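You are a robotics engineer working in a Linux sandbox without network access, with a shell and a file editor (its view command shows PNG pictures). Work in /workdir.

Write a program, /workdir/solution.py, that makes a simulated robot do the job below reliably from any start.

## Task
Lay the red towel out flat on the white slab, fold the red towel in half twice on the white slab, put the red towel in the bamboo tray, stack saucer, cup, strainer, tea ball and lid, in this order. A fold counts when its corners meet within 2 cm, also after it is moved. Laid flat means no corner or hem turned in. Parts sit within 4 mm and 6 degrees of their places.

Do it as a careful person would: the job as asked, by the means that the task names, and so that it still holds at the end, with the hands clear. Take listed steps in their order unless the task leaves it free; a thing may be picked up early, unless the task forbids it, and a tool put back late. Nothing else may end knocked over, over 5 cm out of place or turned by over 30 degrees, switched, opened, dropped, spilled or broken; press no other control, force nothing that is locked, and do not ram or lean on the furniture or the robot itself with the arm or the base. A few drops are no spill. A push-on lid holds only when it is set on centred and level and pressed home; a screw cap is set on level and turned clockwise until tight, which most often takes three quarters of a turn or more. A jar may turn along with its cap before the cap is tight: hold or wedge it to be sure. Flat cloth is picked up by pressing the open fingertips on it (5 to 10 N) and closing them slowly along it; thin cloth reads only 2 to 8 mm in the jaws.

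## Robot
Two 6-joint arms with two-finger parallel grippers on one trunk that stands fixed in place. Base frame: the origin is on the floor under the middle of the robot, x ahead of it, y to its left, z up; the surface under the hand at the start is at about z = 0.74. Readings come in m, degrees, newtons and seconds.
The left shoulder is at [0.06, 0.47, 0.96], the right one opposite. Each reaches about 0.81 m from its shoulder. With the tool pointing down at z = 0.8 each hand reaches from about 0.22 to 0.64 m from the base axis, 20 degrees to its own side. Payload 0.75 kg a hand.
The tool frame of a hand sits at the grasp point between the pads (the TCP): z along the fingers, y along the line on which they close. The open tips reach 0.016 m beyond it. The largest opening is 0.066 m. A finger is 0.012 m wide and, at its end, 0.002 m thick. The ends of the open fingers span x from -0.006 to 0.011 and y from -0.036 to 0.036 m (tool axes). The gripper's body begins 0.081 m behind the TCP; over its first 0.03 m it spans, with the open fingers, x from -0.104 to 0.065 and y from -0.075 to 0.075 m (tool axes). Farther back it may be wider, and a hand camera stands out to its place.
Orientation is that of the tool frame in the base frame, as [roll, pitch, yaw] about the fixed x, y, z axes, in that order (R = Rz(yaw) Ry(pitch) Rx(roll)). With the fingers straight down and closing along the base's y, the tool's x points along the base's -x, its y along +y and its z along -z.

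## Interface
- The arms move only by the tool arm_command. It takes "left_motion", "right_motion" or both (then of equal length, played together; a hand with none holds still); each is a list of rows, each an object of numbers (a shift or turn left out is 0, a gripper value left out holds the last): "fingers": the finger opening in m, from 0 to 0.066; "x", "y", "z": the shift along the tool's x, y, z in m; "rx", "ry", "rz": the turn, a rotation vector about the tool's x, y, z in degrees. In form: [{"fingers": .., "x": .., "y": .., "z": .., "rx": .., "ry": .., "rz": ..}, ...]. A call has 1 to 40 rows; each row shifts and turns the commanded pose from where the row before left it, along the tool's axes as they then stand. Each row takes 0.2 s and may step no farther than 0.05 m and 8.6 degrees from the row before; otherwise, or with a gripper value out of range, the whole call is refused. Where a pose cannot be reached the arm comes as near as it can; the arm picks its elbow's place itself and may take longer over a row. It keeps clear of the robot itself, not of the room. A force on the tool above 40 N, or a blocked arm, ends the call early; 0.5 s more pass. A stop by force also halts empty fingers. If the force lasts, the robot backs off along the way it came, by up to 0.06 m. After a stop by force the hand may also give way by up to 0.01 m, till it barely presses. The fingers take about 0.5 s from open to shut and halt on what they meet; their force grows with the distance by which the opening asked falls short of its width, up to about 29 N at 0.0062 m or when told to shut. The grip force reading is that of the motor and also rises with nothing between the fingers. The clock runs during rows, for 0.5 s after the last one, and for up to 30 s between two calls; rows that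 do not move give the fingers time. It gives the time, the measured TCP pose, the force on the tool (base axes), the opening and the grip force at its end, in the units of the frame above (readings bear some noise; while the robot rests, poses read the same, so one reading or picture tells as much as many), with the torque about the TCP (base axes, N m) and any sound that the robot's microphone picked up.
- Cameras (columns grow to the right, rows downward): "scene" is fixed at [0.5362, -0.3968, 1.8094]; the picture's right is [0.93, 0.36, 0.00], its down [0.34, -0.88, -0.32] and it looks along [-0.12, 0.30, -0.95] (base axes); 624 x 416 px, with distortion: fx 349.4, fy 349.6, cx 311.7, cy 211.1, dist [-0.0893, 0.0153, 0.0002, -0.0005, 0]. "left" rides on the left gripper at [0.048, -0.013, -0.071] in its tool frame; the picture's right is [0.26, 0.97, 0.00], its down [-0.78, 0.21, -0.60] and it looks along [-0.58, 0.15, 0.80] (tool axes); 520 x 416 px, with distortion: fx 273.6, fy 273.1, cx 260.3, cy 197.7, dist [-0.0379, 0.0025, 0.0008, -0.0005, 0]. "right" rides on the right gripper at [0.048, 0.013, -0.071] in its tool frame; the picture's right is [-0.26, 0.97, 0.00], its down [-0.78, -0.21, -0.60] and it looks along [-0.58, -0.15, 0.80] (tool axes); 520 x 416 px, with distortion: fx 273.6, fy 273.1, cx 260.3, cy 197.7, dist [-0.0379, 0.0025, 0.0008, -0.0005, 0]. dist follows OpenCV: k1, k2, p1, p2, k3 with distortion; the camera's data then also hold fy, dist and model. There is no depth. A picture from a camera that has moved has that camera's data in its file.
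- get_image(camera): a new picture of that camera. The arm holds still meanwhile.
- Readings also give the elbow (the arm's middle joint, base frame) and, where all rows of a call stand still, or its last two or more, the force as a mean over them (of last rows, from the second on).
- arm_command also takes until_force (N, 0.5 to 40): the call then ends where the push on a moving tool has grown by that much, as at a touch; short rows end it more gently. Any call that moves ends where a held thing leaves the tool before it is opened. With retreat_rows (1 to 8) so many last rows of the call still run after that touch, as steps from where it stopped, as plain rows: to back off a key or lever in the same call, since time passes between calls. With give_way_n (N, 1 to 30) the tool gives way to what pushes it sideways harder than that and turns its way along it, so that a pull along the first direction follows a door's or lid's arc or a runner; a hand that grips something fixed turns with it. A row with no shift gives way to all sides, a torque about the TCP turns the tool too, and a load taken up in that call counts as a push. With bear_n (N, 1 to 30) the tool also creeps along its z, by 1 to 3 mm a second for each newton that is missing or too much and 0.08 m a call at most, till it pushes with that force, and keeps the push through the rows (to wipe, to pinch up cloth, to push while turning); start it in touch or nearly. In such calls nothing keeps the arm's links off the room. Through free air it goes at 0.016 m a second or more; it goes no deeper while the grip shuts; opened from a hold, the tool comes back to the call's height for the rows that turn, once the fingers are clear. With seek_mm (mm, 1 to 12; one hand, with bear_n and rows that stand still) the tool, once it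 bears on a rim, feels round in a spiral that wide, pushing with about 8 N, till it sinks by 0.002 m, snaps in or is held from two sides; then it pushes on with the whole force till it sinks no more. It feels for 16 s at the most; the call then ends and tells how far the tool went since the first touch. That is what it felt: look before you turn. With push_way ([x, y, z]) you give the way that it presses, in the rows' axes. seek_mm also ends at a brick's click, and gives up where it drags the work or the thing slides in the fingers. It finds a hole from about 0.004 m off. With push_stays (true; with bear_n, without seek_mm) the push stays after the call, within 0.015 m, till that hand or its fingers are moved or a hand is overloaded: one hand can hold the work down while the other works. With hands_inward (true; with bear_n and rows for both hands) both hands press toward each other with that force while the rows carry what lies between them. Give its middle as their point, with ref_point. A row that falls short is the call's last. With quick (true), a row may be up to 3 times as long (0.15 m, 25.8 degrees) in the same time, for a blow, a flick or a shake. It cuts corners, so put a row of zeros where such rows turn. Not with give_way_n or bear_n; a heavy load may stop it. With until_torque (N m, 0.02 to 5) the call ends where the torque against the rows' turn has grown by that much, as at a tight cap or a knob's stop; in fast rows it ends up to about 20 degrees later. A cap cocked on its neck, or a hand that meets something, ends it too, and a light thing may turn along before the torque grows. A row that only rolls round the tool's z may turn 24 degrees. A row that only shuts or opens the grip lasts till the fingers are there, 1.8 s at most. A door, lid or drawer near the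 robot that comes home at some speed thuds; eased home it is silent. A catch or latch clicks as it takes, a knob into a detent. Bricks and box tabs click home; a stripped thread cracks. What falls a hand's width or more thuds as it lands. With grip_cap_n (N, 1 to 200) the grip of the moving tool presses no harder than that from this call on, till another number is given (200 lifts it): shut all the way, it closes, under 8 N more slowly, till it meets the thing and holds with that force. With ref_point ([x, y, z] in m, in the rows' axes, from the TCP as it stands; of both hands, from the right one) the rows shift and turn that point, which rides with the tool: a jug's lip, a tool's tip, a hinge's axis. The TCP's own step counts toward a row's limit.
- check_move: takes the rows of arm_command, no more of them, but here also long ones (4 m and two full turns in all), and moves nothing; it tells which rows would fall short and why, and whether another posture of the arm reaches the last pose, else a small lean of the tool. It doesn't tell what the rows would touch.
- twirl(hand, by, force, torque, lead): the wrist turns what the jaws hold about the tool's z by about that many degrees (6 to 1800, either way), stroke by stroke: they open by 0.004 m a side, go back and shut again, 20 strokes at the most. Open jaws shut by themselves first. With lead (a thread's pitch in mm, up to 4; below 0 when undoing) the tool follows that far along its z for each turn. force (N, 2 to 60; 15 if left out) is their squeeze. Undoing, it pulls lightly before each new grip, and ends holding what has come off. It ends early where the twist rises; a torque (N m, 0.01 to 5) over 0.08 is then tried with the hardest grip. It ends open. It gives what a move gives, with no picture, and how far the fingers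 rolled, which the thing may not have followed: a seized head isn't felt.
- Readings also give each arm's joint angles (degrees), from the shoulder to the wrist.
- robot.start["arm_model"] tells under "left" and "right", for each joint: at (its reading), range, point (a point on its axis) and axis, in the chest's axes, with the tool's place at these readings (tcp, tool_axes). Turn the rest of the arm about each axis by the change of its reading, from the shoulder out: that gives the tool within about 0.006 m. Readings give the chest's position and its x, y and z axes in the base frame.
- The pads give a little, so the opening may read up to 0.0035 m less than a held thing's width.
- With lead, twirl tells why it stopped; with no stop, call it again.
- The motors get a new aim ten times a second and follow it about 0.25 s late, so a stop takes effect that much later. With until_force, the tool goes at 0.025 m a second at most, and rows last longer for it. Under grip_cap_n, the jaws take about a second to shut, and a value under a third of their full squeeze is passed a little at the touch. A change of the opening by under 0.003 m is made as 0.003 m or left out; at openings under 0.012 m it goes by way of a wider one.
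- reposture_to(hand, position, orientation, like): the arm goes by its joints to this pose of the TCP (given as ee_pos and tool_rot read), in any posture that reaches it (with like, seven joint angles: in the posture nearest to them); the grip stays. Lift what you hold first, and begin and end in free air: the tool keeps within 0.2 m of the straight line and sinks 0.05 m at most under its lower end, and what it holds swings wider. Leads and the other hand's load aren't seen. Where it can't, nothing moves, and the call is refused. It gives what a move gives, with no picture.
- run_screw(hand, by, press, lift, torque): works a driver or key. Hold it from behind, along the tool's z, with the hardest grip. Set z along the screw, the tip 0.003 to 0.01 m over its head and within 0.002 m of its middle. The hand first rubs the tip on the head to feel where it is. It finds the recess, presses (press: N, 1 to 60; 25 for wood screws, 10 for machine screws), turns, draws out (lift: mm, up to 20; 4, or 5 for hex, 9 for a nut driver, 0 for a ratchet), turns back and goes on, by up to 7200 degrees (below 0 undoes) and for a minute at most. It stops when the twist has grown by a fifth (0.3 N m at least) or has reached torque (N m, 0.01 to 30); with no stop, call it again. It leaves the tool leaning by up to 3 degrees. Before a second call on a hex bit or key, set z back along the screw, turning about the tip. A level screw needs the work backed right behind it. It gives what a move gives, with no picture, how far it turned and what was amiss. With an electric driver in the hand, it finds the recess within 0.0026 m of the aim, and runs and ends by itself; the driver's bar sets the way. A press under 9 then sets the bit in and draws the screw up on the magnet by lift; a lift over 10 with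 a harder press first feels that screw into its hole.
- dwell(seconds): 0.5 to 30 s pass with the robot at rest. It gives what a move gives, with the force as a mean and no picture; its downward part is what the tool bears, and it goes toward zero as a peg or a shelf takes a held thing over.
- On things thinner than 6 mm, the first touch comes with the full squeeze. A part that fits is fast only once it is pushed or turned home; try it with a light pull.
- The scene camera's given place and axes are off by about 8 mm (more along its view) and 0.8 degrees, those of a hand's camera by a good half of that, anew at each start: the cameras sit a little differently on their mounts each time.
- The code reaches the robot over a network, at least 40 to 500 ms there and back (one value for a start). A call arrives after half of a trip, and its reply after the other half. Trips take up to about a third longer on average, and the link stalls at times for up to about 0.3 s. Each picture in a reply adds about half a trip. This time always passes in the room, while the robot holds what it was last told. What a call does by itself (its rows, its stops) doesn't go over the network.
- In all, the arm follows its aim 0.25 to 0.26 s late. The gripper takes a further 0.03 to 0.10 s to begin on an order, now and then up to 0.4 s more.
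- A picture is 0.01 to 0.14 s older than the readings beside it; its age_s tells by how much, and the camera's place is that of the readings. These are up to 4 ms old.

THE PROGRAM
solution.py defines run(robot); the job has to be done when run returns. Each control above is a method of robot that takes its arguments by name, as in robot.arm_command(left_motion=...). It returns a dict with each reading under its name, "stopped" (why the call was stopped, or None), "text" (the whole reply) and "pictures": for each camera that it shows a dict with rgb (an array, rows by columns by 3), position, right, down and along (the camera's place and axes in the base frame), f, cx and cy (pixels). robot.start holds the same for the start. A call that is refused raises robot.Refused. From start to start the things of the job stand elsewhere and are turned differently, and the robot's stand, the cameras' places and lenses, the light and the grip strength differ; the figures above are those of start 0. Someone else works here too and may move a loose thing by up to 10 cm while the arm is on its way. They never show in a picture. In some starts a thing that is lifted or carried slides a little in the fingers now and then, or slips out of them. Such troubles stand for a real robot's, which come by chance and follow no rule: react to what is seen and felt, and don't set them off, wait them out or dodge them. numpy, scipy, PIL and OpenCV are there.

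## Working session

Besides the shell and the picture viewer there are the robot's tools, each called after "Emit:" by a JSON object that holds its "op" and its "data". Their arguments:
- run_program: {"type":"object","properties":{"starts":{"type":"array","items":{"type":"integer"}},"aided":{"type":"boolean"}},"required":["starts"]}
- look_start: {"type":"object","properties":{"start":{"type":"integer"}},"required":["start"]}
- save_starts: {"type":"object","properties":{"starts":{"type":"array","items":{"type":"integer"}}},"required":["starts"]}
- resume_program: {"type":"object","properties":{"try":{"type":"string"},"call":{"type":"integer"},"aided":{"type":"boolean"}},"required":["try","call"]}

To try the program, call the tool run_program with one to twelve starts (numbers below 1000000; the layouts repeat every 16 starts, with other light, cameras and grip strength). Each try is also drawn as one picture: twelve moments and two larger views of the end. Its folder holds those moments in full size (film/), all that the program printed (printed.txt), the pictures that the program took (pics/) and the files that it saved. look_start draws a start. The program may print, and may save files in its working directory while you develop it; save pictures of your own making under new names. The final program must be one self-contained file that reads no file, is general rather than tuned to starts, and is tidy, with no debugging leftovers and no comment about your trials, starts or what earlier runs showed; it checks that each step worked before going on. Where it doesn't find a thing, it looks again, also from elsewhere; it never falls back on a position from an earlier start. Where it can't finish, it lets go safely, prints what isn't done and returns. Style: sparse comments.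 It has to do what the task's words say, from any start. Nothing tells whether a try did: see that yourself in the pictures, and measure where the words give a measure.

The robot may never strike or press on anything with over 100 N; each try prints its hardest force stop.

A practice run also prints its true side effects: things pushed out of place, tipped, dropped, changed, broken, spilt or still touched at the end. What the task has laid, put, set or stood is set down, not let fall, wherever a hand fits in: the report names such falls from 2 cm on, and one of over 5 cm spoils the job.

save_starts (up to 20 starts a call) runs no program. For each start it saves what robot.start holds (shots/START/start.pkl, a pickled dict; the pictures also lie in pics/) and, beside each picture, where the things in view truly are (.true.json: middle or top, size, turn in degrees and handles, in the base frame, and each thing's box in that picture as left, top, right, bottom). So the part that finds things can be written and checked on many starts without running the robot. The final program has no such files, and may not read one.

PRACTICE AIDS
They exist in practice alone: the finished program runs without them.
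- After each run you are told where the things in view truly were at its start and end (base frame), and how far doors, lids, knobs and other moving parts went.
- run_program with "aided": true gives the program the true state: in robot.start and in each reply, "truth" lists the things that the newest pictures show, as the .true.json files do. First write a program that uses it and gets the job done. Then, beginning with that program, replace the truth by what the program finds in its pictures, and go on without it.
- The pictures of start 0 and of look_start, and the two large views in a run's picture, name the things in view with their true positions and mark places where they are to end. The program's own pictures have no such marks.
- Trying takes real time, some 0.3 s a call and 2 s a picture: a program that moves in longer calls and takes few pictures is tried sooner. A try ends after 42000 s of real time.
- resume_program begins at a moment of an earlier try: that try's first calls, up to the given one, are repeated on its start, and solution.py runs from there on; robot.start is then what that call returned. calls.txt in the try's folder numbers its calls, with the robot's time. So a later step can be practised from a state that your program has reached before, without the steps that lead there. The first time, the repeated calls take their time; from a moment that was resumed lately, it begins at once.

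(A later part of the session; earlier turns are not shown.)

```bash
cd /workdir && cat src/towel.py src/tray.py
```

```text
# ---------------------------------------------------------------- handling the towel

LONG, SHORT = 0.39, 0.27
BITE = 0.022        # how far inside a corner the fingers close


def holds(h):
    return 0.0003 < h.gap < 0.016


def other(rig, h):
    return rig.right if h is rig.left else rig.left


def carry(h, p, tilt=0.0, yaw=None):
    p = np.array(p, float)
    return p, h.lean(p, yaw, tilt)


def overview(rig):
    top = Top(rig.look(), rig.slab + 0.001 * UP, 0.46, 0.002)
    if not top.cloth.any():
        raise Trouble('the towel was not found')
    return top


def end_of(top, way):
    """The cloth's farthest point that way, and the way into the cloth from there."""
    cloth = top.places(np.argwhere(top.cloth)[:, ::-1])
    if not len(cloth):
        return None
    point = cloth[np.argmax(cloth @ way)]
    return point, unit(cloth[np.linalg.norm(cloth - point, axis=1) < 0.045].mean(0) - point)


def straddling(rig, h, p, inward):
    """A pose with the fingertips level, on both sides of the line from p inward as nearly as the arm can."""
    p = at(p, rig.table)
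    off = wrap(heading(inward) - h.bearing(p), 180)
    for share in np.linspace(1, 0, 10):
        yaw = h.bearing(p) + share * off
        tilt = h.tilt_for(p, yaw)
        if tilt is not None and (abs(tilt) <= 20 or share == 0):
            return p, tool(yaw, tilt)
    raise Trouble(f'the {h.name} hand does not reach the towel')


def hover(rig, spots, height=0.12):
    """Close views of these spots."""
    rig.go({h: (*carry(h, at(p, rig.table + height)), OPEN) for h, p in spots.items()})
    return {h: Top(rig.look(h, 'hover'), at(p, rig.table + 0.001), 0.13, 0.0008) for h, p in spots.items()}


def pinch(rig, poses, width=OPEN, force=1.0):
    """Gathers the cloth with the fingertips on the table, eases off to shut them, and lifts a little."""
    rig.go({h: [(p + 0.05 * UP, R, width), (p + 0.012 * UP, R)] for h, (p, R) in poses.items()})
    rig.settle(poses, 0.002)
    rig.go({h: (p - 0.002 * UP, R) for h, (p, R) in poses.items()}, step=0.005, free=False)
    down = {h: h.aim for h in poses}
    e1 = {h: h.tip - poses[h][0] for h in poses}
    for _ in range(3):
        rows = int(max(h.gap for h in poses) / 0.009) + 1
        if rig.send({h: [(h.pushing(-force * UP), w) for w in [None, *np.linspace(h.gap, 0.014, rows + 1)[1:]]] for h in poses}, free=False):
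            break
    for _ in range(3):
        if rig.send({h: [(down[h], 0)] * 2 for h in poses}, free=False):
            break
    for h in poses:
        rig.look(h, 'shut')
        print('  pinch', h.name, 'down', (e1[h] * 1000).round(1), 'shut', ((h.tip - poses[h][0]) * 1000).round(1), 'gap', h.gap, rig.last[h.name + '_grip_force'], 't', rig.last['clock'])
    return all(holds(h) for h in poses)


def let_go(rig, hands):
    """Opens, and leaves upward and back."""
    rig.go({h: [(None, None, 0.015), (None, None, 0.03), (h.tip + 0.05 * UP,), (*carry(h, at(h.tip, max(h.tip[2], rig.table) + 0.1)), OPEN)] for h in hands}, step=0.02)


def take_end(rig, h, guess, way):
    """Grips the cloth at its farthest point that way."""
    for bite in (BITE, BITE + 0.01, BITE + 0.02):
        for _ in range(3):
            end = end_of(hover(rig, {h: guess})[h], way)
            if end is None:
                return False
            guess, moved = end[0], dist(end[0], guess)
            if moved < 0.03:
                break
        if pinch(rig, {h: straddling(rig, h, end[0] + bite * end[1], end[1])}):
            return True
    return False


def trail(rig, h, length):
    """Lets the towel hang out from the hand, and lays its tail toward the other arm. Gives the way of the tail."""
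    near = np.array([rig.slab[0] - 0.13, h.side * max(h.side * rig.slab[1] - 0.13, -0.12), 0])
    far = np.array([rig.slab[0] + 0.08, rig.slab[1] + h.side * 0.14, 0])
    way, z = unit(near - far), rig.table
    rig.go({h: [carry(h, at(h.tip, z + 0.15), 15), carry(h, at((h.tip + near) / 2, z + 0.42), 35), carry(h, at(near, z + 0.47), 45)]}, rest=3)
    corners_now(rig, 'high')
    if holds(h):
        rig.go({h: [carry(h, at(near, z + length), 40), carry(h, at(near - 0.1 * way, z + length - 0.06), 35),
                    carry(h, at(far, z + 0.1), 20)]}, step=0.025)
    return way


def abreast(rig, x, y, height, width, tilt=0.0, yaw=50.0):
    return {h: carry(h, [x, y + h.side * width / 2, rig.table + height], tilt, -yaw * h.side) for h in rig.hands}


def stretch(rig, x, y, height, least, most):
    """Moves the hands apart till the cloth between them is taut, and gives that width."""
    left, right = rig.hands
    rig.go(abreast(rig, x, y, height, least, 35), step=0.025)
    for width in np.arange(least + 0.02, most + 0.04, 0.02):
        if not (holds(left) and holds(right)):
            break
        rig.go(abreast(rig, x, y, height, width, 35), step=0.006, free=False)
        apart = dist(left.tip, right.tip)
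        print('   w %.3f apart %.4f' % (width, apart), left.gap, right.gap)
        if width - apart > 0.014:
            return apart


def together(*poses):
    return {h: [p[h] for p in poses] for h in poses[0]}


def spread(rig, least, most, drop, x_end):
    """Stretches the towel between the hands, and lays it down while drawing it toward the robot."""
    y, x = rig.slab[1] / 2, rig.slab[0] + 0.08
    rig.go({h: carry(h, at(h.tip, rig.table + 0.14), 10) for h in rig.hands})
    width = stretch(rig, x, y, drop + 0.06, least, most)
    corners_now(rig, 'taut')
    if width is None:
        return False
    width -= 0.01
    rig.go(together(abreast(rig, x + 0.04, y, drop + 0.02, width, 35), abreast(rig, x - 0.04, y, drop - 0.05, width, 30),
                    abreast(rig, x_end + 0.06, y, 0.05, width, 10), abreast(rig, x_end, y, 0.015, width)), step=0.02)
    corners_now(rig, 'laid')
    return all(holds(h) for h in rig.hands)


def true_corner(rig, h, guess, within=0.06):
    for _ in range(2):
        found = [c for c in find_corners(hover(rig, {h: guess})[h]) if dist(c.point, guess) < within]
        print('   corners', [((c.point * 1000).round()[:2].tolist(), c.flaws.round(1).tolist()) for c in found[:2]])
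        if not found:
            return None
        if dist(found[0].point, guess) < 0.02:
            break
        guess = found[0].point
    return found[0] if found[0].flaw < 1.2 else None


def open_up(rig, top):
    """From any heap to a towel that lies nearly flat."""
    way = np.array([-1.0, 0, 0])
    point = end_of(top, way)[0]
    h = min(rig.hands, key=lambda h: dist(h.shoulder, point))
    if not take_end(rig, h, point, way):
        return
    length = 0.3
    for _ in range(4):
        way = trail(rig, h, length)
        if not holds(h):
            return
        corners_now(rig, 'tail')
        point = end_of(overview(rig), way)[0]
        length = np.linalg.norm(h.tip - point) + 0.02
        print('  tail', point, 'length %.3f' % length)
        if length < 0.36:
            rig.go({h: carry(h, at(h.tip, rig.table + 0.03))})
            let_go(rig, [h])
            park(rig, [h])
        h = other(rig, h)
        if not take_end(rig, h, point, way):
            return
        if holds(other(rig, h)):
            break
        length = 0.41
    else:
        return
    if not spread(rig, length - 0.05, np.hypot(LONG, SHORT), 0.21, rig.slab[0] - 0.18):
        return
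    h = rig.right
    let_go(rig, [h])
    point = end_of(overview(rig), unit([1.0, 0.6 * h.side, 0]))[0]
    corner = true_corner(rig, h, point)
    if corner and pinch(rig, {h: straddling(rig, h, corner.point + BITE * corner.inward, corner.inward)}):
        spread(rig, LONG - 0.08, LONG, SHORT, rig.slab[0] - 0.18)


# ---------------------------------------------------------------- the tray and the board

TRAY, BOARD = (0.26, 0.2), (0.3, 0.17)
WALL, RIM, FLOOR = 0.007, 0.022, 0.006


def find_box(top, mask, size):
    """Centre and heading of the rectangle of this size that mask fills best, and how well (1 at most)."""
    n = len(mask)
    inner = tuple(int(round(s / top.step)) | 1 for s in size[::-1])
    outer = tuple(s + 2 * int(0.012 / top.step) for s in inner)
    best = (-1.0, None, 0.0)
    for steps in (np.arange(-88.0, 90, 4), np.arange(-3, 3.1, 0.5)):
        for yaw in best[2] + steps:
            M = cv2.getRotationMatrix2D((n / 2, n / 2), -yaw, 1)
            level = cv2.warpAffine(mask.astype(np.float32), M, (n, n))
            a, b = (cv2.boxFilter(level, -1, k, normalize=False, borderType=cv2.BORDER_CONSTANT) for k in (inner, outer))
            score = a / np.prod(inner) - 0.5 * (b - a) / (np.prod(outer) - np.prod(inner))
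            if score.max() > best[0]:
                spot = np.argwhere(score > score.max() - 0.005).mean(0)
                best = (score.max(), top.places(cv2.invertAffineTransform(M) @ [spot[1], spot[0], 1]), yaw)
    return best[1], wrap(best[2], 180), best[0]


def tray_in(view, around, table):
    top = Top(view, at(around, table + 0.018), 0.45, 0.003)
    r, g, b = np.moveaxis(cv2.GaussianBlur(top.rgb, (0, 0), 1) + 1e-3, -1, 0)
    bamboo = top.seen & (g > 0.7 * r) & (g < 0.9 * r) & (b < 0.76 * g) & (g - b > 0.85 * (r - g)) & (r > 0.3)
    centre, yaw, fit = find_box(top, ndimage.binary_fill_holes(top.shaped(bamboo | top.cloth, cv2.MORPH_CLOSE, 0.012)) & (ndimage.distance_transform_edt(~bamboo) * top.step < 0.09), TRAY)
    top.dbg = bamboo; tray_in.top = top
    return (at(centre, table), yaw) if fit > 0.65 else None, fit


def board_in(view, around, table):
    top = Top(view, at(around, table + 0.012), 0.3, 0.003)
    smooth = cv2.GaussianBlur(top.rgb, (0, 0), 1)
    dark = top.seen & (smooth.max(2) < 0.55) & (np.ptp(smooth, axis=2) < 0.2 * smooth.max(2))
    centre, yaw, fit = find_box(top, dark, BOARD)
    top.dbg = dark; board_in.top = top
    return (at(centre, table), yaw) if fit > 0.35 else None, fit


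def slide_tray(rig, now, goal):
    """Takes the tray by the middle of its right rim; now and goal are (centre, heading of the long side)."""
    h = rig.right
    (p, R), (p2, R2) = [(at(c - (TRAY[1] - WALL) / 2 * direction(yaw + 90), rig.table + 0.011), tool(yaw)) for c, yaw in (now, goal)]
    rig.go({h: [(p + 0.1 * UP, R, 0.03), (p + 0.03 * UP,)]})
    rig.settle([h], 0.002)
    rig.go({h: [(p,), (None, None, 0), (None,), (None,)]}, step=0.012)
    held = 0.003 < h.gap < 0.012
    if held:
        rig.go({h: (p2 + 0.002 * UP, R2)}, step=0.02, turn=4)
    rig.go({h: [(None, None, 0.03), (None,), (h.goal[0] + 0.1 * UP,)]})
    return held
```

```bash
cd /workdir && cat src/fold.py src/calib.py
```

```text
# ---------------------------------------------------------------- folding

INSET = BITE * 0.707


def on_edge(rig, middle, yaw, height, apart, lean=18, turn=45):
    """Both hands at the corners of an edge that runs across the heading yaw. Where it is short, the left hand's motor faces out."""
    short = apart < 0.185
    spots = {h: at(middle + h.side * apart / 2 * direction(yaw + 90), rig.table + height) for h in rig.hands}
    return {h: (p, h.ease(p, tool(yaw - turn * h.side, lean * short, 180 * (short and h is rig.left)), 1.5)) for h, p in spots.items()}


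def edge_between(rig, spots):
    a, b = spots[rig.left], spots[rig.right]
    return (a + b) / 2, heading(a - b) - 90, dist(a, b)


def outer_corner(rig, h, guess, yaw, tag='corner', eye=None):
    """Where the outermost lines of all layers meet at this hand's corner of an edge, and whether all of it is in view."""
    top = Top(rig.look(eye or h, tag), at(guess, rig.table + 0.002), 0.1, 0.0008)
    axes = np.array([direction(yaw), direction(yaw - 90 * h.side)])
    spots = np.argwhere(top.cloth)
    local = (top.places(spots[:, ::-1]) - guess) @ axes.T
    corner = np.zeros(2)
    for _ in range(3):
        near = np.all(local < corner + 0.04, 1)
        if near.sum() < 100:
            return None, False
        corner = np.percentile(local[near], 0.3, axis=0)
    point = at(guess + corner @ axes, rig.table)
    seen = top.view.within(top.view.pixels(point), 4)
    print('   ', tag, h.name, (point * 1000).round()[:2], seen)
    return point, seen


def see_edge(rig, guess, tag='corner'):
    middle, yaw, width = edge_between(rig, guess)
    spots = {h: at(middle + 0.015 * direction(yaw) + h.side * max(width / 2, 0.088) * direction(yaw + 90), rig.table + 0.09) for h in rig.hands}
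    rig.go({h: (p, h.ease(p, tool(yaw)), OPEN) for h, p in spots.items()}, rest=1)
    return {h: outer_corner(rig, h, guess[h], yaw, tag)[0] for h in rig.hands}


def take_edge(rig, guess, bite=BITE):
    """Grips the two corners of an edge through all layers. Gives its middle, heading and width."""
    corners = see_edge(rig, guess)
    if any(c is None for c in corners.values()):
        return None
    middle, yaw, width = edge_between(rig, corners)
    inset = 0.707 * bite
    poses = on_edge(rig, middle + inset * direction(yaw), yaw, 0.0, width - 2 * inset, 0)
    audit(rig, [poses], 0.066)
    aside = {h: p + 0.09 * UP + 0.04 * h.side * direction(yaw + 90) for h, (p, R) in poses.items()}
    rig.go({h: [(p,), (p, h.ease(p, poses[h][1], 1))] for h, p in aside.items()}, turn=7)
    if not pinch(rig, poses):
        return None
    return middle, yaw, width


def fit_corner(top, guess, yaw, side, reach=0.1):
    """The right-angled corner near guess of an edge that runs across about yaw: its point, that heading, and how much of its legs is seen."""
    lines = [line[top.value(top.open, line) > 0.99] for line in top.outlines()]
    spots = np.concatenate(lines + [np.zeros((0, 3))]) - guess
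    steps = np.arange(-0.06, 0.06, 0.001)
    best = (0.0, guess, yaw)
    for a in yaw + np.arange(-26, 27, 2):
        axes = np.array([direction(a), direction(a - 90 * side)])
        s, t = (spots @ axes.T).T
        ds, dt = s - steps[:, None], t - steps[:, None]
        near = [np.clip(1 - np.abs(d) / 0.003, 0, 1) for d in (ds, dt)]
        rear, flank = near[0] @ ((dt > 0) & (dt < reach)).T, ((ds > 0) & (ds < 0.045)).astype(float) @ near[1].T
        beyond = ((ds < -0.004) & (ds > -0.03)).astype(float) @ ((dt > -0.02) & (dt < 0.04)).T + ((ds > -0.004) & (ds < 0.03)).astype(float) @ ((dt < -0.004) & (dt > -0.02)).T
        score = np.sqrt(rear * flank) - 0.5 * beyond
        i, j = np.unravel_index(score.argmax(), score.shape)
        if score[i, j] > best[0]:
            best = (score[i, j], at(guess + np.array([steps[i], steps[j]]) @ axes, guess[2]), a)
    return best[1], best[2], best[0]


def hoist(rig, edge, middle, yaw, height, turn=45):
    """Lifts the held edge till the cloth hangs free, takes it to middle and draws it taut. Gives the hands' distance."""
    start, first, width = edge
    apart = width - 2 * INSET + 0.01
    rig.go(on_edge(rig, start + 0.025 * direction(first), first, 0.06, apart), step=0.006, free=False)
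    corners_now(rig, 'lifted')
    for h in rig.hands: rig.look(h, 'lifted')
    w0 = dist(rig.left.tip, rig.right.tip)
    apart = w0 + 0.008
    start = start + 0.05 * direction(first)
    path = [on_edge(rig, start, first, 0.5 * height, apart)]
    path += [on_edge(rig, start + s * (middle - start), first + s * (yaw - first), height, apart, turn=45 + s * (turn - 45)) for s in np.linspace(0, 1, 4)]
    rig.go(audit(rig, path), step=0.025, free=False)
    print('  taut', width - 2 * INSET, w0, dist(rig.left.tip, rig.right.tip), rig.left.gap, rig.right.gap)
    return apart


def fold_over(rig, edge, tail, yaw, path):
    """Lays the hanging end down at tail, and the held edge on top of it. path: (way ahead of tail, height)."""
    way = direction(yaw)
    apart = hoist(rig, edge, tail + path[0][0] * way, yaw, path[0][1] + 0.03)
    corners_now(rig, 'hang')
    for k in range(0, len(path), 3):
        rig.go(audit(rig, [on_edge(rig, tail + s * way, yaw, h, apart) for s, h in path[k:k + 3]]), step=0.014, free=False)
        corners_now(rig, 'over')
    for ahead in (0.04, 0.02, 0.0, -0.02):
        rig.go(on_edge(rig, tail + ahead * way, yaw, 0.05, apart), step=0.015, rest=1, free=False)
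        corners = {h: outer_corner(rig, h, tail + h.side * edge[2] / 2 * direction(yaw + 90), yaw, 'over', rig.right if apart < 0.185 else h) for h in rig.hands}
        if all(seen for _, seen in corners.values()):
            break
    else:
        raise Trouble('no tail')
    tail, yaw, width = edge_between(rig, {h: c[0] for h, c in corners.items()})
    way = direction(yaw)
    rig.go(audit(rig, [on_edge(rig, tail + s * way, yaw, h, w) for s, h, w in [(0.01, 0.03, apart), (0.004, 0.018, apart), (0.006, 0.011, apart - 0.006)]]), step=0.01, free=False)
    corners_now(rig, 'down'); state(rig, 'down')
    rig.go({h: [(None, None, 0.012), (None, None, 0.024), (h.goal[0] + 0.06 * UP,)] for h in rig.hands}, step=0.015, free=False)
    return tail, yaw, width


def press(rig, spots):
    """Presses the shut fingertips on each hand's spots in turn."""
    path = []
    for poses in spots:
        path += [{h: (p + z * UP, R, 0.0) for h, (p, R) in poses.items()} for z in (0.035, 0.015, -0.003, -0.003, 0.035)]
    rig.go(together(*path), step=0.012, free=False)


def box_of(top):
    """Corners of the least rectangle round the cloth, counter-clockwise."""
    points = top.places(np.argwhere(top.cloth)[:, ::-1])[:, :2].astype(np.float32)
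    box = np.array([at(p, top.origin[2]) for p in cv2.boxPoints(cv2.minAreaRect(points))])
    return box if np.cross(box[1] - box[0], box[2] - box[1])[2] > 0 else box[::-1]


def edge_facing(rig, box, yaw):
    """The two corners of the edge from which the cloth lies most nearly toward yaw."""
    k = min(range(4), key=lambda k: abs(wrap(heading(box[k - 1] - box[k]) - 90 - yaw)))
    return {rig.left: box[k - 1], rig.right: box[k]}


def ends(rig, middle, yaw, width):
    return {h: middle + h.side * width / 2 * direction(yaw + 90) for h in rig.hands}


def lay_in(rig, edge, centre, yaw, length):
    """Lays the packet into the tray, drawing its held edge toward the robot."""
    way, drop = direction(yaw), length - INSET
    end = centre - (length / 2 - INSET) * way
    apart = hoist(rig, edge, end + drop * way, yaw, drop + 0.06)
    corners_now(rig, 'hang')
    path = [(1.0, 1.0), (0.8, 0.85), (0.45, 0.5), (0.12, 0.15), (0.0, 0.0)]
    rig.go(audit(rig, [on_edge(rig, end + s * drop * way, yaw, 0.014 + h * drop, apart - 0.008 * (h == 0)) for s, h in path]), step=0.015, free=False)
    spreadof(rig, 'down')
    rig.go({h: [(None, None, 0.012), (None, None, 0.024), (None, None, 0.036), (h.goal[0] + 0.06 * UP,)] for h in rig.hands}, step=0.015, free=False)


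def robust_fit(misses, z, scale, rounds=2):
    """Gauss-Newton on misses(z) with outliers played down; z is in units of its prior spread."""
    for _ in range(rounds):
        r = misses(z)
        J = np.array([(misses(z + 1e-3 * e) - r) / 1e-3 for e in np.eye(len(z))]).T
        w = 1 / (scale ** 2 + r ** 2)
        z = z - np.linalg.solve(J.T @ (J * w[:, None]) + np.eye(len(z)), J.T @ (w * r) + z)
    return z


def some(indices, most):
    return indices[np.linspace(0, len(indices) - 1, min(len(indices), most)).astype(int)]


def finger_lines():
    """Outline of the open fingers' ends in tool axes, as the hand camera sees it."""
    lines = [((14.0, 14.7, -14.0), (7.9, 1.9, 16.0)), ((8.35, 0, 15.8), (-2.2, 0, 15.9)), ((-2.2, 0, 15.9), (-11.9, 2.7, -14.0))]
    return [[(np.array(p) / 1000 + [0, OPEN / 2, 0]) * [1, side, 1] for p in line[::side]] for side in (-1, 1) for line in lines]


def calibrate(rig, scene, shots):
    """Fits joint offsets, camera mounts and the slab's place to the slab's edges and the fingers' outline."""
    found = find_slab(scene, rig.table)
    if found is None:
        raise Trouble('the white slab was not found')
    arm = np.r_[0.015, 0.008, 0.008, 0.035, 0.02, 0.05, [0.007] * 3, [0.006] * 3, 0.3, [0.003] * 3]
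    prior = np.r_[0.03, 0.03, 0.03, 0.01, 0.0005, 0.0005, [0.01] * 3, [0.015] * 3, 0.3, arm, arm]
    own = {rig.left: slice(13, 29), rig.right: slice(29, 45)}
    mounts, outlines = {}, {}
    for h in rig.hands:
        view, q = next((v, q) for v, q in shots if v.hand is h)
        _, _, tcp, R = h.links(q)
        mounts[h] = (R.T @ (view.p - tcp), R.T @ view.R)
        backdrop = np.max([v.rgb.max(2) for v, _ in shots if v.hand is h], 0).astype(np.float32)
        points, normals = edge_points(cv2.GaussianBlur(backdrop, (0, 0), 1.0), 15)
        outlines[h] = (view, view.sights(points), -normals)
    sources = [(v, q, (v, v.sights(e[0]), e[1])) for v, q in [(scene, None)] + shots for e in [slab_edges(v)]]

    def mount(x, h):
        return mounts[h][0] + x[own[h]][6:9], turned(x[own[h]][9:12]) @ mounts[h][1]

    def corners(x):
        return rectangle(found[0] + x[:2], found[1] + x[2], SLAB + x[4:6], rig.table + x[3])

    def cases(x):
        """Camera place and axes, the edge shift of its optics, the lines it sees and its edge points."""
        c = corners(x)
        sides = list(zip(c, np.roll(c, -1, 0)))
        for view, q, edges in sources:
            if q is None:
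                yield view.p + x[6:9], turned(x[9:12]) @ view.R, x[12], sides, edges
            else:
                y, (p, R) = x[own[view.hand]], mount(x, view.hand)
                _, _, tcp, Rt = view.hand.links(q + y[:6])
                yield tcp + y[13:] + Rt @ p, Rt @ R, y[12], sides, edges
        for h in rig.hands:
            yield *mount(x, h), 0.0, FINGER, outlines[h]

    z = np.zeros(len(prior))
    for gate, scale in ((45, 10), (25, 5), (12, 2), (5, 1), (2.5, 0.6), (1.5, 0.5)):
        picks = []
        for k, (p, R, _, lines, (view, sights, normals)) in enumerate(cases(z * prior)):
            picks.append([])
            for j, (a, b) in enumerate(lines):
                miss, normal = off_line(p, R, sights, a, b)
                rays = sights @ R.T
                across = np.cross(rays, np.cross(b - a, a - p))
                along = (across @ (p - a)) / (across @ (b - a) + 1e-12)
                fits = np.nonzero((np.abs(miss) * view.f < gate) & (normals @ normal > 0.95) & (along > 0.04) & (along < 0.96))[0]
                if len(fits) >= 8 and (k < len(sources) or gate < 20):
                    picks[-1].append((j, sights[some(fits, 20 if k < len(sources) else 8)]))

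        def misses(z):
            return np.concatenate([off_line(p, R, sights, *lines[j])[0] * edges[0].f - shift
                                   for (p, R, shift, lines, edges), pick in zip(cases(z * prior), picks) for j, sights in pick])

        z = robust_fit(misses, z, scale)
    x, left = z * prior, misses(z)
    for h in rig.hands:
        seen = sum(len(pick) for (v, _, _), pick in zip(sources, picks) if v.hand is h)
        if seen < 10 or np.median(np.abs(left)) > 0.5:
            raise Trouble('the cameras could not be matched to the slab')
    for h in rig.hands:
        h.offset, h.shift, h.mount = x[own[h]][:6], x[own[h]][13:], mount(x, h)
    for h in (None, *rig.hands):
        views = [v for v, _, _ in sources if v.hand is h]
        whites = [sample(v.rgb.astype(np.float32), points + 5 * normals) for v in views for points, normals in [slab_edges(v)]]
        rig.white[h] = np.median(np.concatenate(whites), 0)
    for h in rig.hands:
        dark = np.max([v.rgb.max(2) for v, _ in shots if v.hand is h], 0) < 0.5 * rig.white[h].max()
        parts = ndimage.label(dark)[0]
        h.fingers = ndimage.binary_dilation(ndimage.binary_fill_holes(np.isin(parts, parts[-1]) & dark), iterations=4)
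    rig.scene = (scene.p + x[6:9], turned(x[9:12]) @ scene.R)
    scene.p, scene.R = rig.scene
    rig.slab, rig.slab_yaw = corners(x).mean(0), found[1] + x[2]
    rig.table = rig.slab[2]
    rig.report = (x, left, [len(p) for p in picks])


FINGER = finger_lines()
SURVEY = [(0.26, 0.22, 1.08, -20, 0), (0.52, 0.24, 1.02, -125, 0), (0.33, 0.17, 0.93, -45, 0),
          (0.36, 0.30, 1.03, -50, -18), (0.42, 0.15, 1.0, -80, 25), (0.27, 0.20, 1.0, 15, 0)]


def park(rig, hands=None):
    rig.go({h: ([0.27, 0.5 * h.side, 1.03], tool(0), OPEN) for h in hands or rig.hands})


def survey(rig):
    park(rig)
    scene, shots = rig.look(), []
    for x, y, z, yaw, tilt in SURVEY:
        rig.go({h: ([x, y * h.side, z], tool(yaw * h.side, tilt)) for h in rig.hands}, rest=1)
        shots += [(rig.look(h), h.q) for h in rig.hands]
    calibrate(rig, scene, shots)
    return scene, shots
```

```bash
cd /workdir && for e in e4 e5 e6 e24 e27 e28 e29 e33 e35; do echo "### $e"; cat src/$e.py; done; cat lib.py z.py mont.py t9.py
```

```text
### e4

VIEWS = [(0.26, 0.22, 1.08, -20, 0), (0.52, 0.24, 1.02, -125, 0), (0.33, 0.17, 0.93, -45, 0), (0.36, 0.30, 1.03, -50, -18), (0.42, 0.15, 1.0, -80, 25), (0.27, 0.20, 1.0, 15, 0)]
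def run(robot):
    rig = Rig(robot); L, R = rig.hands
    rig.go({h: ([0.28, 0.5 * h.side, 1.05], tool(0)) for h in rig.hands})
    rig.picture('scene')
    for x, y, z, yaw, tilt in VIEWS:
        rig.go({h: ([x, y * h.side, z], tool(yaw * h.side, tilt)) for h in rig.hands}, rest=1)
        for h in rig.hands: rig.picture(h.name)
    for g in (0.066, 0.04, 0.015):
        rig.go({h: ([0.30, 0.13 * h.side, 0.88], tool(-45 * h.side), g) for h in rig.hands}, rest=2)
        for h in rig.hands: rig.picture(h.name, 'gap')
    rig.go({h: ([0.42, 0.2 * h.side, 0.92], tool(-40 * h.side), 0.03) for h in rig.hands}, rest=2)
    base = {h: h.order.copy() for h in rig.hands}
    for d in (2, 1.5, 1, 0.5, 0, -0.5, -1, -1.5, -2, -2, 0, 0.5, 1, 1, -3, 3, 3):
        rig.send({h: [(base[h] + np.radians(d) * np.array([1, 1, -1, 1, 1, 1]),) * 2 + (None,)] if abs(d) < 3 and d != 2 and d != 0 else
                  [(q, q, None) for q in np.linspace(h.order, base[h] + np.radians(d) * np.array([1, 1, -1, 1, 1, 1]), 5)[1:]] for h in rig.hands})
    save(start=robot.start, base={h.name: b for h, b in base.items()})
### e5

def grab(rig, h, i):
    for k in range(3):
        c = corners_now(rig, 'grab', False)
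        corner = corner_near(rig, h, c[i])
        yaw = h.bearing(corner.point)
        print('   closing vs inward', round(wrap(yaw + 90 - heading(corner.inward), 180)))
        if pinch(rig, {h: (pinch_spot(corner, yaw), yaw)}): return
    raise Trouble('no grip')

def carry(h, p, tilt=0, yaw=None):
    p = np.array(p, float)
    return p, h.lean(p, yaw, tilt)

def job(rig):
    L, R = rig.hands
    survey(rig); s = rig.slab
    rig.go({R: ([0.3, -0.35, 0.95], tool(20))})
    grab(rig, L, 0)
    rig.go({L: [carry(L, L.tip + 0.1 * UP, 20), carry(L, [0.45, s[1] + 0.05, 1.2], 40), carry(L, [0.42, s[1] - 0.06, 1.2], 40)]}, step=0.025, rest=4)
    state(rig, 'high', L); corners_now(rig, 'high')
    rig.go({L: [carry(L, [0.42, s[1] + 0.0, 1.1], 40), carry(L, [0.42, s[1] + 0.2, 0.92], 40)]}, step=0.02)
    c = corners_now(rig, 'tail')
    grab(rig, R, 2)
    def both(x, z, tilt, w): return {h: carry(h, [x, s[1] + w * h.side, z], tilt, -50 * h.side) for h in (L, R)}
    def seq(l, w): return {h: [both(*q, w)[h] for q in l] for h in (L, R)}
    def stretch(ws, z):
        rig.go(both(0.52, z, 45, ws[0]), step=0.025)
        for w in ws[1:]:
            rig.go(both(0.52, z, 45, w), step=0.005, free=False)
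            print('   w', 2 * w, 'apart %.4f' % np.linalg.norm(L.tip - R.tip), L.force, R.force, L.gap, R.gap)
    stretch([0.17, 0.19, 0.2, 0.205], 1.02); corners_now(rig, 'taut')
    rig.go(seq([(0.6, 1.0, 45), (0.56, 0.92, 40), (0.42, 0.79, 30), (0.36, 0.755, 30)], 0.195), step=0.02)
    c = corners_now(rig, 'diag')
    rig.go({R: [(None, None, 0.03), (R.tip + [0, -0.03, 0.1],)]})
    rig.look(R, 'diag')
    grab(rig, R, 1)
    rig.go({R: (R.tip + 0.05 * UP,), L: (L.tip + 0.1 * UP,)})
    stretch([0.14, 0.155, 0.165], 1.08); corners_now(rig, 'taut')
    rig.go(seq([(0.62, 1.03, 45), (0.58, 0.96, 40), (0.38, 0.78, 30), (0.31, 0.75, 30)], 0.162), step=0.02)
    corners_now(rig, 'laid')
    rig.go({h: [(None, None, 0.03), (h.tip + [-0.02, 0.02 * h.side, 0.03],), (h.tip + [-0.02, 0.08 * h.side, 0.2], tool(0), OPEN)] for h in (L, R)})
    corners_now(rig, 'flat'); rig.look(L, 'flat'); rig.look(R, 'flat')

### e6

def edges_of(corner, toward):
    return sorted(corner.edges, key=lambda e: -e @ toward)

def on_edge(rig, h, corner, toward, width, inset=0.012):
    a, b = edges_of(corner, toward)
    p = at(corner.point + (0.012 + width / 2) * a + inset * b, rig.table)
    yaw = h.bearing(p) + wrap(heading(a) + 90 - h.bearing(p), 180)
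    return p, h.lean(p, yaw)

def any_corner(rig, h, guess):
    found = [c for c in find_corners(hover(rig, {h: guess + [-0.03, 0, 0]})[h]) if dist(c.point, guess) < 0.04]
    print('   corners', [((c.point * 1000).round()[:2].tolist(), c.flaws.round(1).tolist()) for c in found[:2]])
    return found[0]

MODE = 'edge'
def job(rig):
    L, R = rig.hands
    resume(rig, '014_start9'); s = rig.slab
    c = corners_now(rig, 'begin')
    C = {L: any_corner(rig, L, c[1]), R: any_corner(rig, R, c[0])}
    W = 0.06
    if MODE == 'straddle':
        P = {h: straddling(rig, h, k.point + BITE * k.inward, k.inward) for h, k in C.items()}; yaw = -45
    else:
        P = {h: on_edge(rig, h, k, C[other(rig, h)].point - k.point, W) for h, k in C.items()}; yaw = 0
    print([heading(-Rt[:, 0]) for p, Rt in P.values()])
    if not pinch(rig, P, width=W, force=5): return
    y = 0.015; w0 = dist(L.tip, R.tip)
    A = lambda x, z, w: abreast(rig, x, y, z, w, 0, yaw)
    rig.go(together(A(0.42, 0.15, w0 - 0.03), A(0.32, 0.30, w0 - 0.03)), step=0.025)
    for w in (w0 - 0.01, w0 + 0.005):
        rig.go(A(0.32, 0.30, w), step=0.006, free=False); print(w, dist(L.tip, R.tip), L.gap, R.gap)
    w = dist(L.tip, R.tip) - 0.002
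    corners_now(rig, 'taut')
    rig.go(together(A(0.28, 0.25, w), A(0.36, 0.19, w), A(0.5, 0.04, w), A(0.54, 0.012, w)), step=0.02)
    corners_now(rig, 'laid')
    rig.go(A(0.54, -0.002, w), step=0.007, free=False)
    tracks = {}
    for h in rig.hands:
        p, Rt = h.goal; tracks[h] = []
        for k in range(9):
            o = 0.008 * k
            h.aim = h.inverse(p + [0, h.side * o / 2 * (MODE != 'straddle'), 0], Rt, h.aim + h.offset) - h.offset
            tracks[h].append((h.pushing(-3 * UP), o))
    down = {h: h.aim for h in rig.hands}
    rig.send(tracks, free=False)
    for h in rig.hands: rig.look(h, 'opened'); h.aim = down[h]
    rig.go({h: (h.goal[0] + 0.04 * UP,) for h in rig.hands}, step=0.015)
    c = corners_now(rig, 'x', False)
    hover(rig, {L: c[1], R: c[0]}); hover(rig, {L: c[2], R: c[3]})
    park(rig)
    corners_now(rig, 'flat')
### e24

def slide(rig, centre, yaw, goal, turn):
    """Moves the flat towel under pressed fingertips."""
    def spots(c, a, height):
        return {h: (at(c + h.side * 0.14 * direction(a + 90) + (-0.06 if h is rig.left else -0.02) * direction(a), rig.table + height), tool(a - 45 * h.side), 0.03) for h in rig.hands}
    rig.go(audit(rig, [spots(centre, yaw, 0.08), spots(centre, yaw, 0.015)]))
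    rig.go(spots(centre, yaw, -0.004), step=0.006, free=False)
    rig.go(audit(rig, [spots(centre + s * (goal - centre), yaw + s * (turn - yaw), -0.004) for s in (0.33, 0.67, 1)]), step=0.01, free=False)
    state(rig, 'slid')
    rig.go(spots(goal, turn, 0.06), step=0.015)

def job(rig):
    L, R = rig.hands
    resume(rig, '019_start9'); z = rig.table
    slide_tray(rig, true_tray(rig), (np.array([0.43, -0.45, z]), 0.0)); park(rig)
    box = box_of(overview(rig)); m, yaw, w = edge_between(rig, edge_facing(rig, box, 0))
    slide(rig, box.mean(0), yaw, np.array([0.455, -0.075, z]), 20); park(rig)
    corners_now(rig, 'slid')
    edge = take_edge(rig, edge_facing(rig, box_of(overview(rig)), -70), 0.019)
    if not edge: return
    a = 45
    tail, yaw, width = fold_over(rig, edge, np.array([0.29, -0.02, z]) + SHORT / 2 * direction(a - 90), a, LONG)
    see_edge(rig, ends(rig, tail, yaw, width), 'fold1'); park(rig); corners_now(rig, 'fold1')
### e27

def job(rig):
    L, R = rig.hands
    resume(rig, '047_start9'); z = rig.table
    edge = take_edge(rig, edge_facing(rig, box_of(overview(rig)), -45), 0.025)
    if not edge: return
    start, first, width = edge
    apart = width - 2 * INSET + 0.01
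    def tell(tag, m0, yaw):
        c = corners_now(rig, tag, False); m = (L.tip + R.tip) / 2; way = direction(yaw)
        print('  %-8s hands s %.0f h %.0f  s,t,h' % (tag, (m - m0) @ way * 1000, (m[2] - z) * 1000), [((k - m0) @ np.array([way, direction(yaw + 90), UP]).T * 1000).round().astype(int).tolist() for k in c], 'pairs %.0f %.0f' % (np.linalg.norm(c[0] - c[1]) * 1000, np.linalg.norm(c[2] - c[3]) * 1000))
    start = at(start, z)
    for s, h in ((0.035, 0.06), (0.08, 0.15), (0.12, 0.23), (0.13, 0.31)):
        rig.go(on_edge(rig, start + s * direction(first), first, h, apart), step=0.012, free=False)
        if h == 0.06: apart = dist(L.tip, R.tip) + 0.008
        tell('lift', start, first)
    m0, yaw = np.array([0.29, 0.085, z]), -35
    rig.go(on_edge(rig, m0, yaw, 0.31, apart), step=0.015, rest=2, free=False); tell('hang', m0, yaw)
    for k, h in enumerate(np.arange(0.27, 0.195, -0.01)):
        rig.go(on_edge(rig, m0 + 0.015 * k * direction(yaw), yaw, h, apart), step=0.012, free=False)
        tell('land', m0, yaw); rig.look(R, 'land')
### e28

def job(rig):
    L, R = rig.hands
    resume(rig, '053_start9'); z = rig.table
    _, yaw, apart = edge_between(rig, {h: h.tip for h in rig.hands}); apart += 0.006
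    def tell(tag, m0, yaw):
        c = corners_now(rig, tag, False); m = (L.tip + R.tip) / 2; way = direction(yaw)
        print('  %-8s hands s %.0f h %.0f  s,t,h' % (tag, (m - m0) @ way * 1000, (m[2] - z) * 1000), [((k - m0) @ np.array([way, direction(yaw + 90), UP]).T * 1000).round().astype(int).tolist() for k in c[2:]], 'pairs %.0f %.0f' % (np.linalg.norm(c[0] - c[1]) * 1000, np.linalg.norm(c[2] - c[3]) * 1000))
    m0, yaw = np.array([0.29, 0.085, z]), -35
    for s, h in variant():
        rig.go(on_edge(rig, m0 + s * direction(yaw), yaw, h, apart), step=0.012, free=False)
        tell('land', m0, yaw)
    rig.look(R, 'land')
### e29

def job(rig):
    L, R = rig.hands
    resume(rig, '054_start9'); z = rig.table; V = variant()
    m, yaw, apart = edge_between(rig, {h: h.tip for h in rig.hands}); apart += 0.006
    m0, yaw = np.array([0.29, 0.085, z]), -35
    rig.go(audit(rig, [on_edge(rig, m0 + s * direction(yaw), yaw, h, apart, turn=t) for s, h, t in [(0.305, 0.09, 45), (0.27, 0.07, 60), (0.235, 0.05, V['turn'])]]), step=0.012, rest=1, free=False)
    guess = at(R.tip - 0.035 * direction(yaw), z)
    point, yaw, score = fit_corner(Top(rig.look(R, 'over'), guess + 0.002 * UP, 0.13, 0.0008), guess, yaw, -1)
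    print(point, yaw, score); corners_now(rig, 'over')
    def E(s, h, w=apart): return on_edge(rig, point + s * direction(yaw) + (apart / 2 + V['t']) * direction(yaw + 90), yaw, h, w, turn=V['turn'])
    rig.go(audit(rig, [E(0.03, 0.04), E(0.018, 0.025), E(V['s'], 0.014, apart - 0.002)]), step=0.01, free=False)
    spreadof(rig, 'down'); state(rig, 'down'); rig.look(R, 'down')
    rig.go({h: [(None, None, 0.012), (None, None, 0.024), (h.goal[0] + 0.06 * UP,)] for h in rig.hands}, step=0.015, free=False)
    rig.go({h: (h.goal[0] + 0.05 * UP + 0.06 * h.side * direction(yaw + 90),) for h in rig.hands})
    see_edge(rig, ends(rig, point + 0.097 * direction(yaw + 90), yaw, 0.195), 'fold2'); park(rig); spreadof(rig, 'fold2')
### e33

def job(rig):
    L, R = rig.hands
    resume(rig, '056_start9'); z = rig.table; V = variant()
    box = box_of(overview(rig)); e = edge_facing(rig, box, 135); m, yaw, w = edge_between(rig, e); yaw %= 360
    p = at(m, z + 0.1); rig.go({R: (p, R.ease(p, tool(yaw - 90)), OPEN)}, rest=1)
    top = Top(rig.look(R, 'spine'), at(m, z + 0.008), 0.13, 0.0008)
    line = np.concatenate([l[top.value(top.open, l) > 0.99] for l in top.outlines()]) - m
    s, t = line @ direction(yaw), line @ direction(yaw + 90)
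    s0 = np.median(s[(abs(t) < 0.04) & (abs(s) < 0.03)]); print(m, yaw, s0)
    m = at(m + s0 * direction(yaw), z); way = direction(yaw); spreadof(rig, 'begin')
    W, IN = V['in'] + 0.01, V['in']
    spot = lambda w, h: m + (IN - w / 2) * way + h * UP
    R0 = R.ease(spot(W, 0), tool(yaw - 90), 6)
    rolled = lambda w: turned(min(V['d'] / w, 0.35) * direction(yaw - 90)) @ R0
    rig.go({R: [(spot(W, 0.06), rolled(W), W), (spot(W, 0.025),)]}); rig.settle([R], 0.002)
    rig.go({R: (spot(W, 0.0),)}, step=0.006, free=False); spreadof(rig, 'down'); state(rig, 'down', R); rig.look(R, 'down')
    for _ in range(2):
        if rig.go({R: [(spot(w, 0.0), rolled(w), w) for w in np.linspace(min(W, R.gap), 0.014, 7)[1:]] + [(spot(0.008, 0.002), None, 0)] * 2}, free=False): break
    spreadof(rig, 'shut'); state(rig, 'shut', R); rig.look(R, 'shut')
    if not holds(R): return
    c, a = true_tray(rig)
    end = c - 0.055 * direction(a + 90)
    p0 = spot(0, 0)
    rig.go({R: (p0 - 0.015 * way + 0.035 * UP,)}, step=0.008, free=False); spreadof(rig, 'lift')
    P = [p0 - 0.015 * way, p0 - 0.06 * way, end + 0.28 * direction(a + 90), end + 0.15 * direction(a + 90)]
    path = []
    for u in np.linspace(0, 1, 7)[1:]:
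        q = at((1 - u) ** 3 * P[0] + 3 * u * (1 - u) ** 2 * P[1] + 3 * u * u * (1 - u) * P[2] + u ** 3 * P[3], z + 0.036)
        path.append((q, R.ease(q, tool(yaw - 90 + u * (a - yaw + 90)))))
    for k in (0, 3):
        rig.go({R: path[k:k + 3]}, step=0.015, free=False); spreadof(rig, 'drag')
    for s, h in ((0.08, 0.036), (0.03, 0.03), (0.0, 0.02), (0.0, 0.012)):
        rig.go({R: (end + s * direction(a + 90) + h * UP,)}, step=0.01, free=False); spreadof(rig, 'lay')
    rig.go({R: [(None, None, 0.014), (None, None, 0.03), (R.goal[0] + 0.06 * UP,)]}, step=0.015, free=False)
    hover(rig, {R: c - [0.05, 0, 0]}, 0.17); park(rig); spreadof(rig, 'end')
### e35

def job(rig):
    survey(rig); park(rig, [rig.right])
    stack(rig); park(rig); rig.look(None, 'end'); tea_report(rig)
import pickle,json,time,sys
exec(''.join(open(f'src/{n}.py').read() for n in 'base cam calib cloth towel tray parts'.split()))
np.set_printoptions(precision=4, suppress=True, linewidth=200)
from mont import mont
def load(run):
    D=pickle.load(open(f'runs/{run}/log.pkl','rb')); S=D['state']
    for d in D['pics']:
        if 'p' in d:
            v=View(d['pic']); v.p,v.R=d['p'],d['R']; v.white=S['white'][d['cam']]; v.clear=np.ones(v.rgb.shape[:2],np.uint8); v.hand=d['cam']!='scene'
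            if d['cam']!='scene': v.clear[S['hands'][d['cam']][3]]=0
            d['v']=v
    s0=np.array(next(t for t in D['start0']['truth'] if t['name']=='white slab')['top'])
    D['mine']=lambda p:(np.array(p)-s0)@about_z(S['slab_yaw']).T+S['slab']
    D['T']={t['name']:t for d in D['pics'][::-1] for t in d['truth'] or []}
    return D
import pickle,cv2,numpy as np,sys
from mont import mont
# z.py tags runs : scene pictures zoomed round the towel, hand pictures whole
ims=[];lab=[]
for s in sys.argv[2:]:
    D=pickle.load(open(f'runs/{s}/log.pkl','rb'))
    for k,d in enumerate(D['pics']):
        if any(d['tag'].startswith(t) for t in sys.argv[1].split(',')):
            im=d['pic']['rgb'][...,::-1]
            if d['cam']=='scene':
                t=next((t for t in d['truth'] or [] if t['name']=='red towel'),None)
                b=t['box'] if t and 'box' in t else None
                if b is None:
                    f=im.astype(float);m=(f[...,2]>1.7*f[...,1])&(f[...,2]>90)&(f[...,1]<1.25*f[...,0]);ys,xs=np.nonzero(m);c=(np.median(xs),np.median(ys)) if len(xs) else (312,208)
                else: c=((b[0]+b[2])/2,(b[1]+b[3])/2)
                x=int(np.clip(c[0]-100,0,424));y=int(np.clip(c[1]-80,0,256))
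                im=cv2.resize(im[y:y+160,x:x+200],(520,416),interpolation=cv2.INTER_CUBIC)
            ims.append(im);lab.append(f"{s[:3]}.{s[9:]} #{k} {d['tag']} {d['cam'][0]}")
n=len(ims);mont(ims,'v/m.png',3 if n<7 else 4 if n<13 else 5,0.9 if n<7 else 0.7 if n<13 else 0.58,labels=lab)
import sys,cv2,numpy as np,os
def mont(files,out,cols=3,scale=1.0,crop=None,labels=None):
    ims=[]
    for i,f in enumerate(files):
        im=cv2.imread(f) if isinstance(f,str) else f.copy()
        if crop: im=im[crop[1]:crop[3],crop[0]:crop[2]]
        if scale!=1: im=cv2.resize(im,None,fx=scale,fy=scale,interpolation=cv2.INTER_CUBIC if scale>1 else cv2.INTER_AREA)
        im=np.ascontiguousarray(im)
        t=labels[i] if labels else (os.path.basename(f)[:-4] if isinstance(f,str) else str(i))
        cv2.putText(im,t,(3,14),0,0.5,(0,0,0),3);cv2.putText(im,t,(3,14),0,0.5,(0,255,255),1)
        ims.append(im)
    H=max(i.shape[0] for i in ims);W=max(i.shape[1] for i in ims)
    cols=min(cols,len(ims))
    rows=(len(ims)+cols-1)//cols
    M=np.zeros((rows*H,cols*W,3),np.uint8)
    for k,im in enumerate(ims):
        r,c=divmod(k,cols);M[r*H:r*H+im.shape[0],c*W:c*W+im.shape[1]]=im
    cv2.imwrite(out,M)
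if __name__=='__main__':
    import argparse
    a=argparse.ArgumentParser();a.add_argument('files',nargs='+');a.add_argument('-o',default='v/m.png');a.add_argument('-c',type=int,default=3);a.add_argument('-s',type=float,default=1);a.add_argument('--crop',type=int,nargs=4)
    a=a.parse_args();mont(a.files,a.o,a.c,a.s,a.crop)
exec(open('lib.py').read())
exec(open('src/fold.py').read())
for r in sys.argv[2:]:
    D=load(r);S=D['state']
    for i,d in enumerate(D['pics']):
        if d['cam']=='scene' and any(d['tag'].startswith(t) for t in sys.argv[1].split(',')):
            top=Top(d['v'],S['slab']+0.001*UP,0.46,0.002)
            box=box_of(top);size=sorted([dist(box[0],box[1]),dist(box[1],box[2])])
            t=next(t for t in d['truth'] if t['name']=='red towel');c=D['mine'](t['own_corners'])
            print(r,i,d['tag'],t['lies_open'],t['top_z'],'area %.3f'%(top.cloth.sum()*4e-6/LONG/SHORT),np.round(size,3),[round(dist(c[k],c[k-1]),3) for k in range(4)])
            for k in find_corners(top): print('    ',k.point[:2].round(3),k.flaws.round(2),'ear %.1f'%(k.ear*1000),'true',((c[np.argmin([dist(k.point,x) for x in c])]-k.point)*1000).round(1))
```

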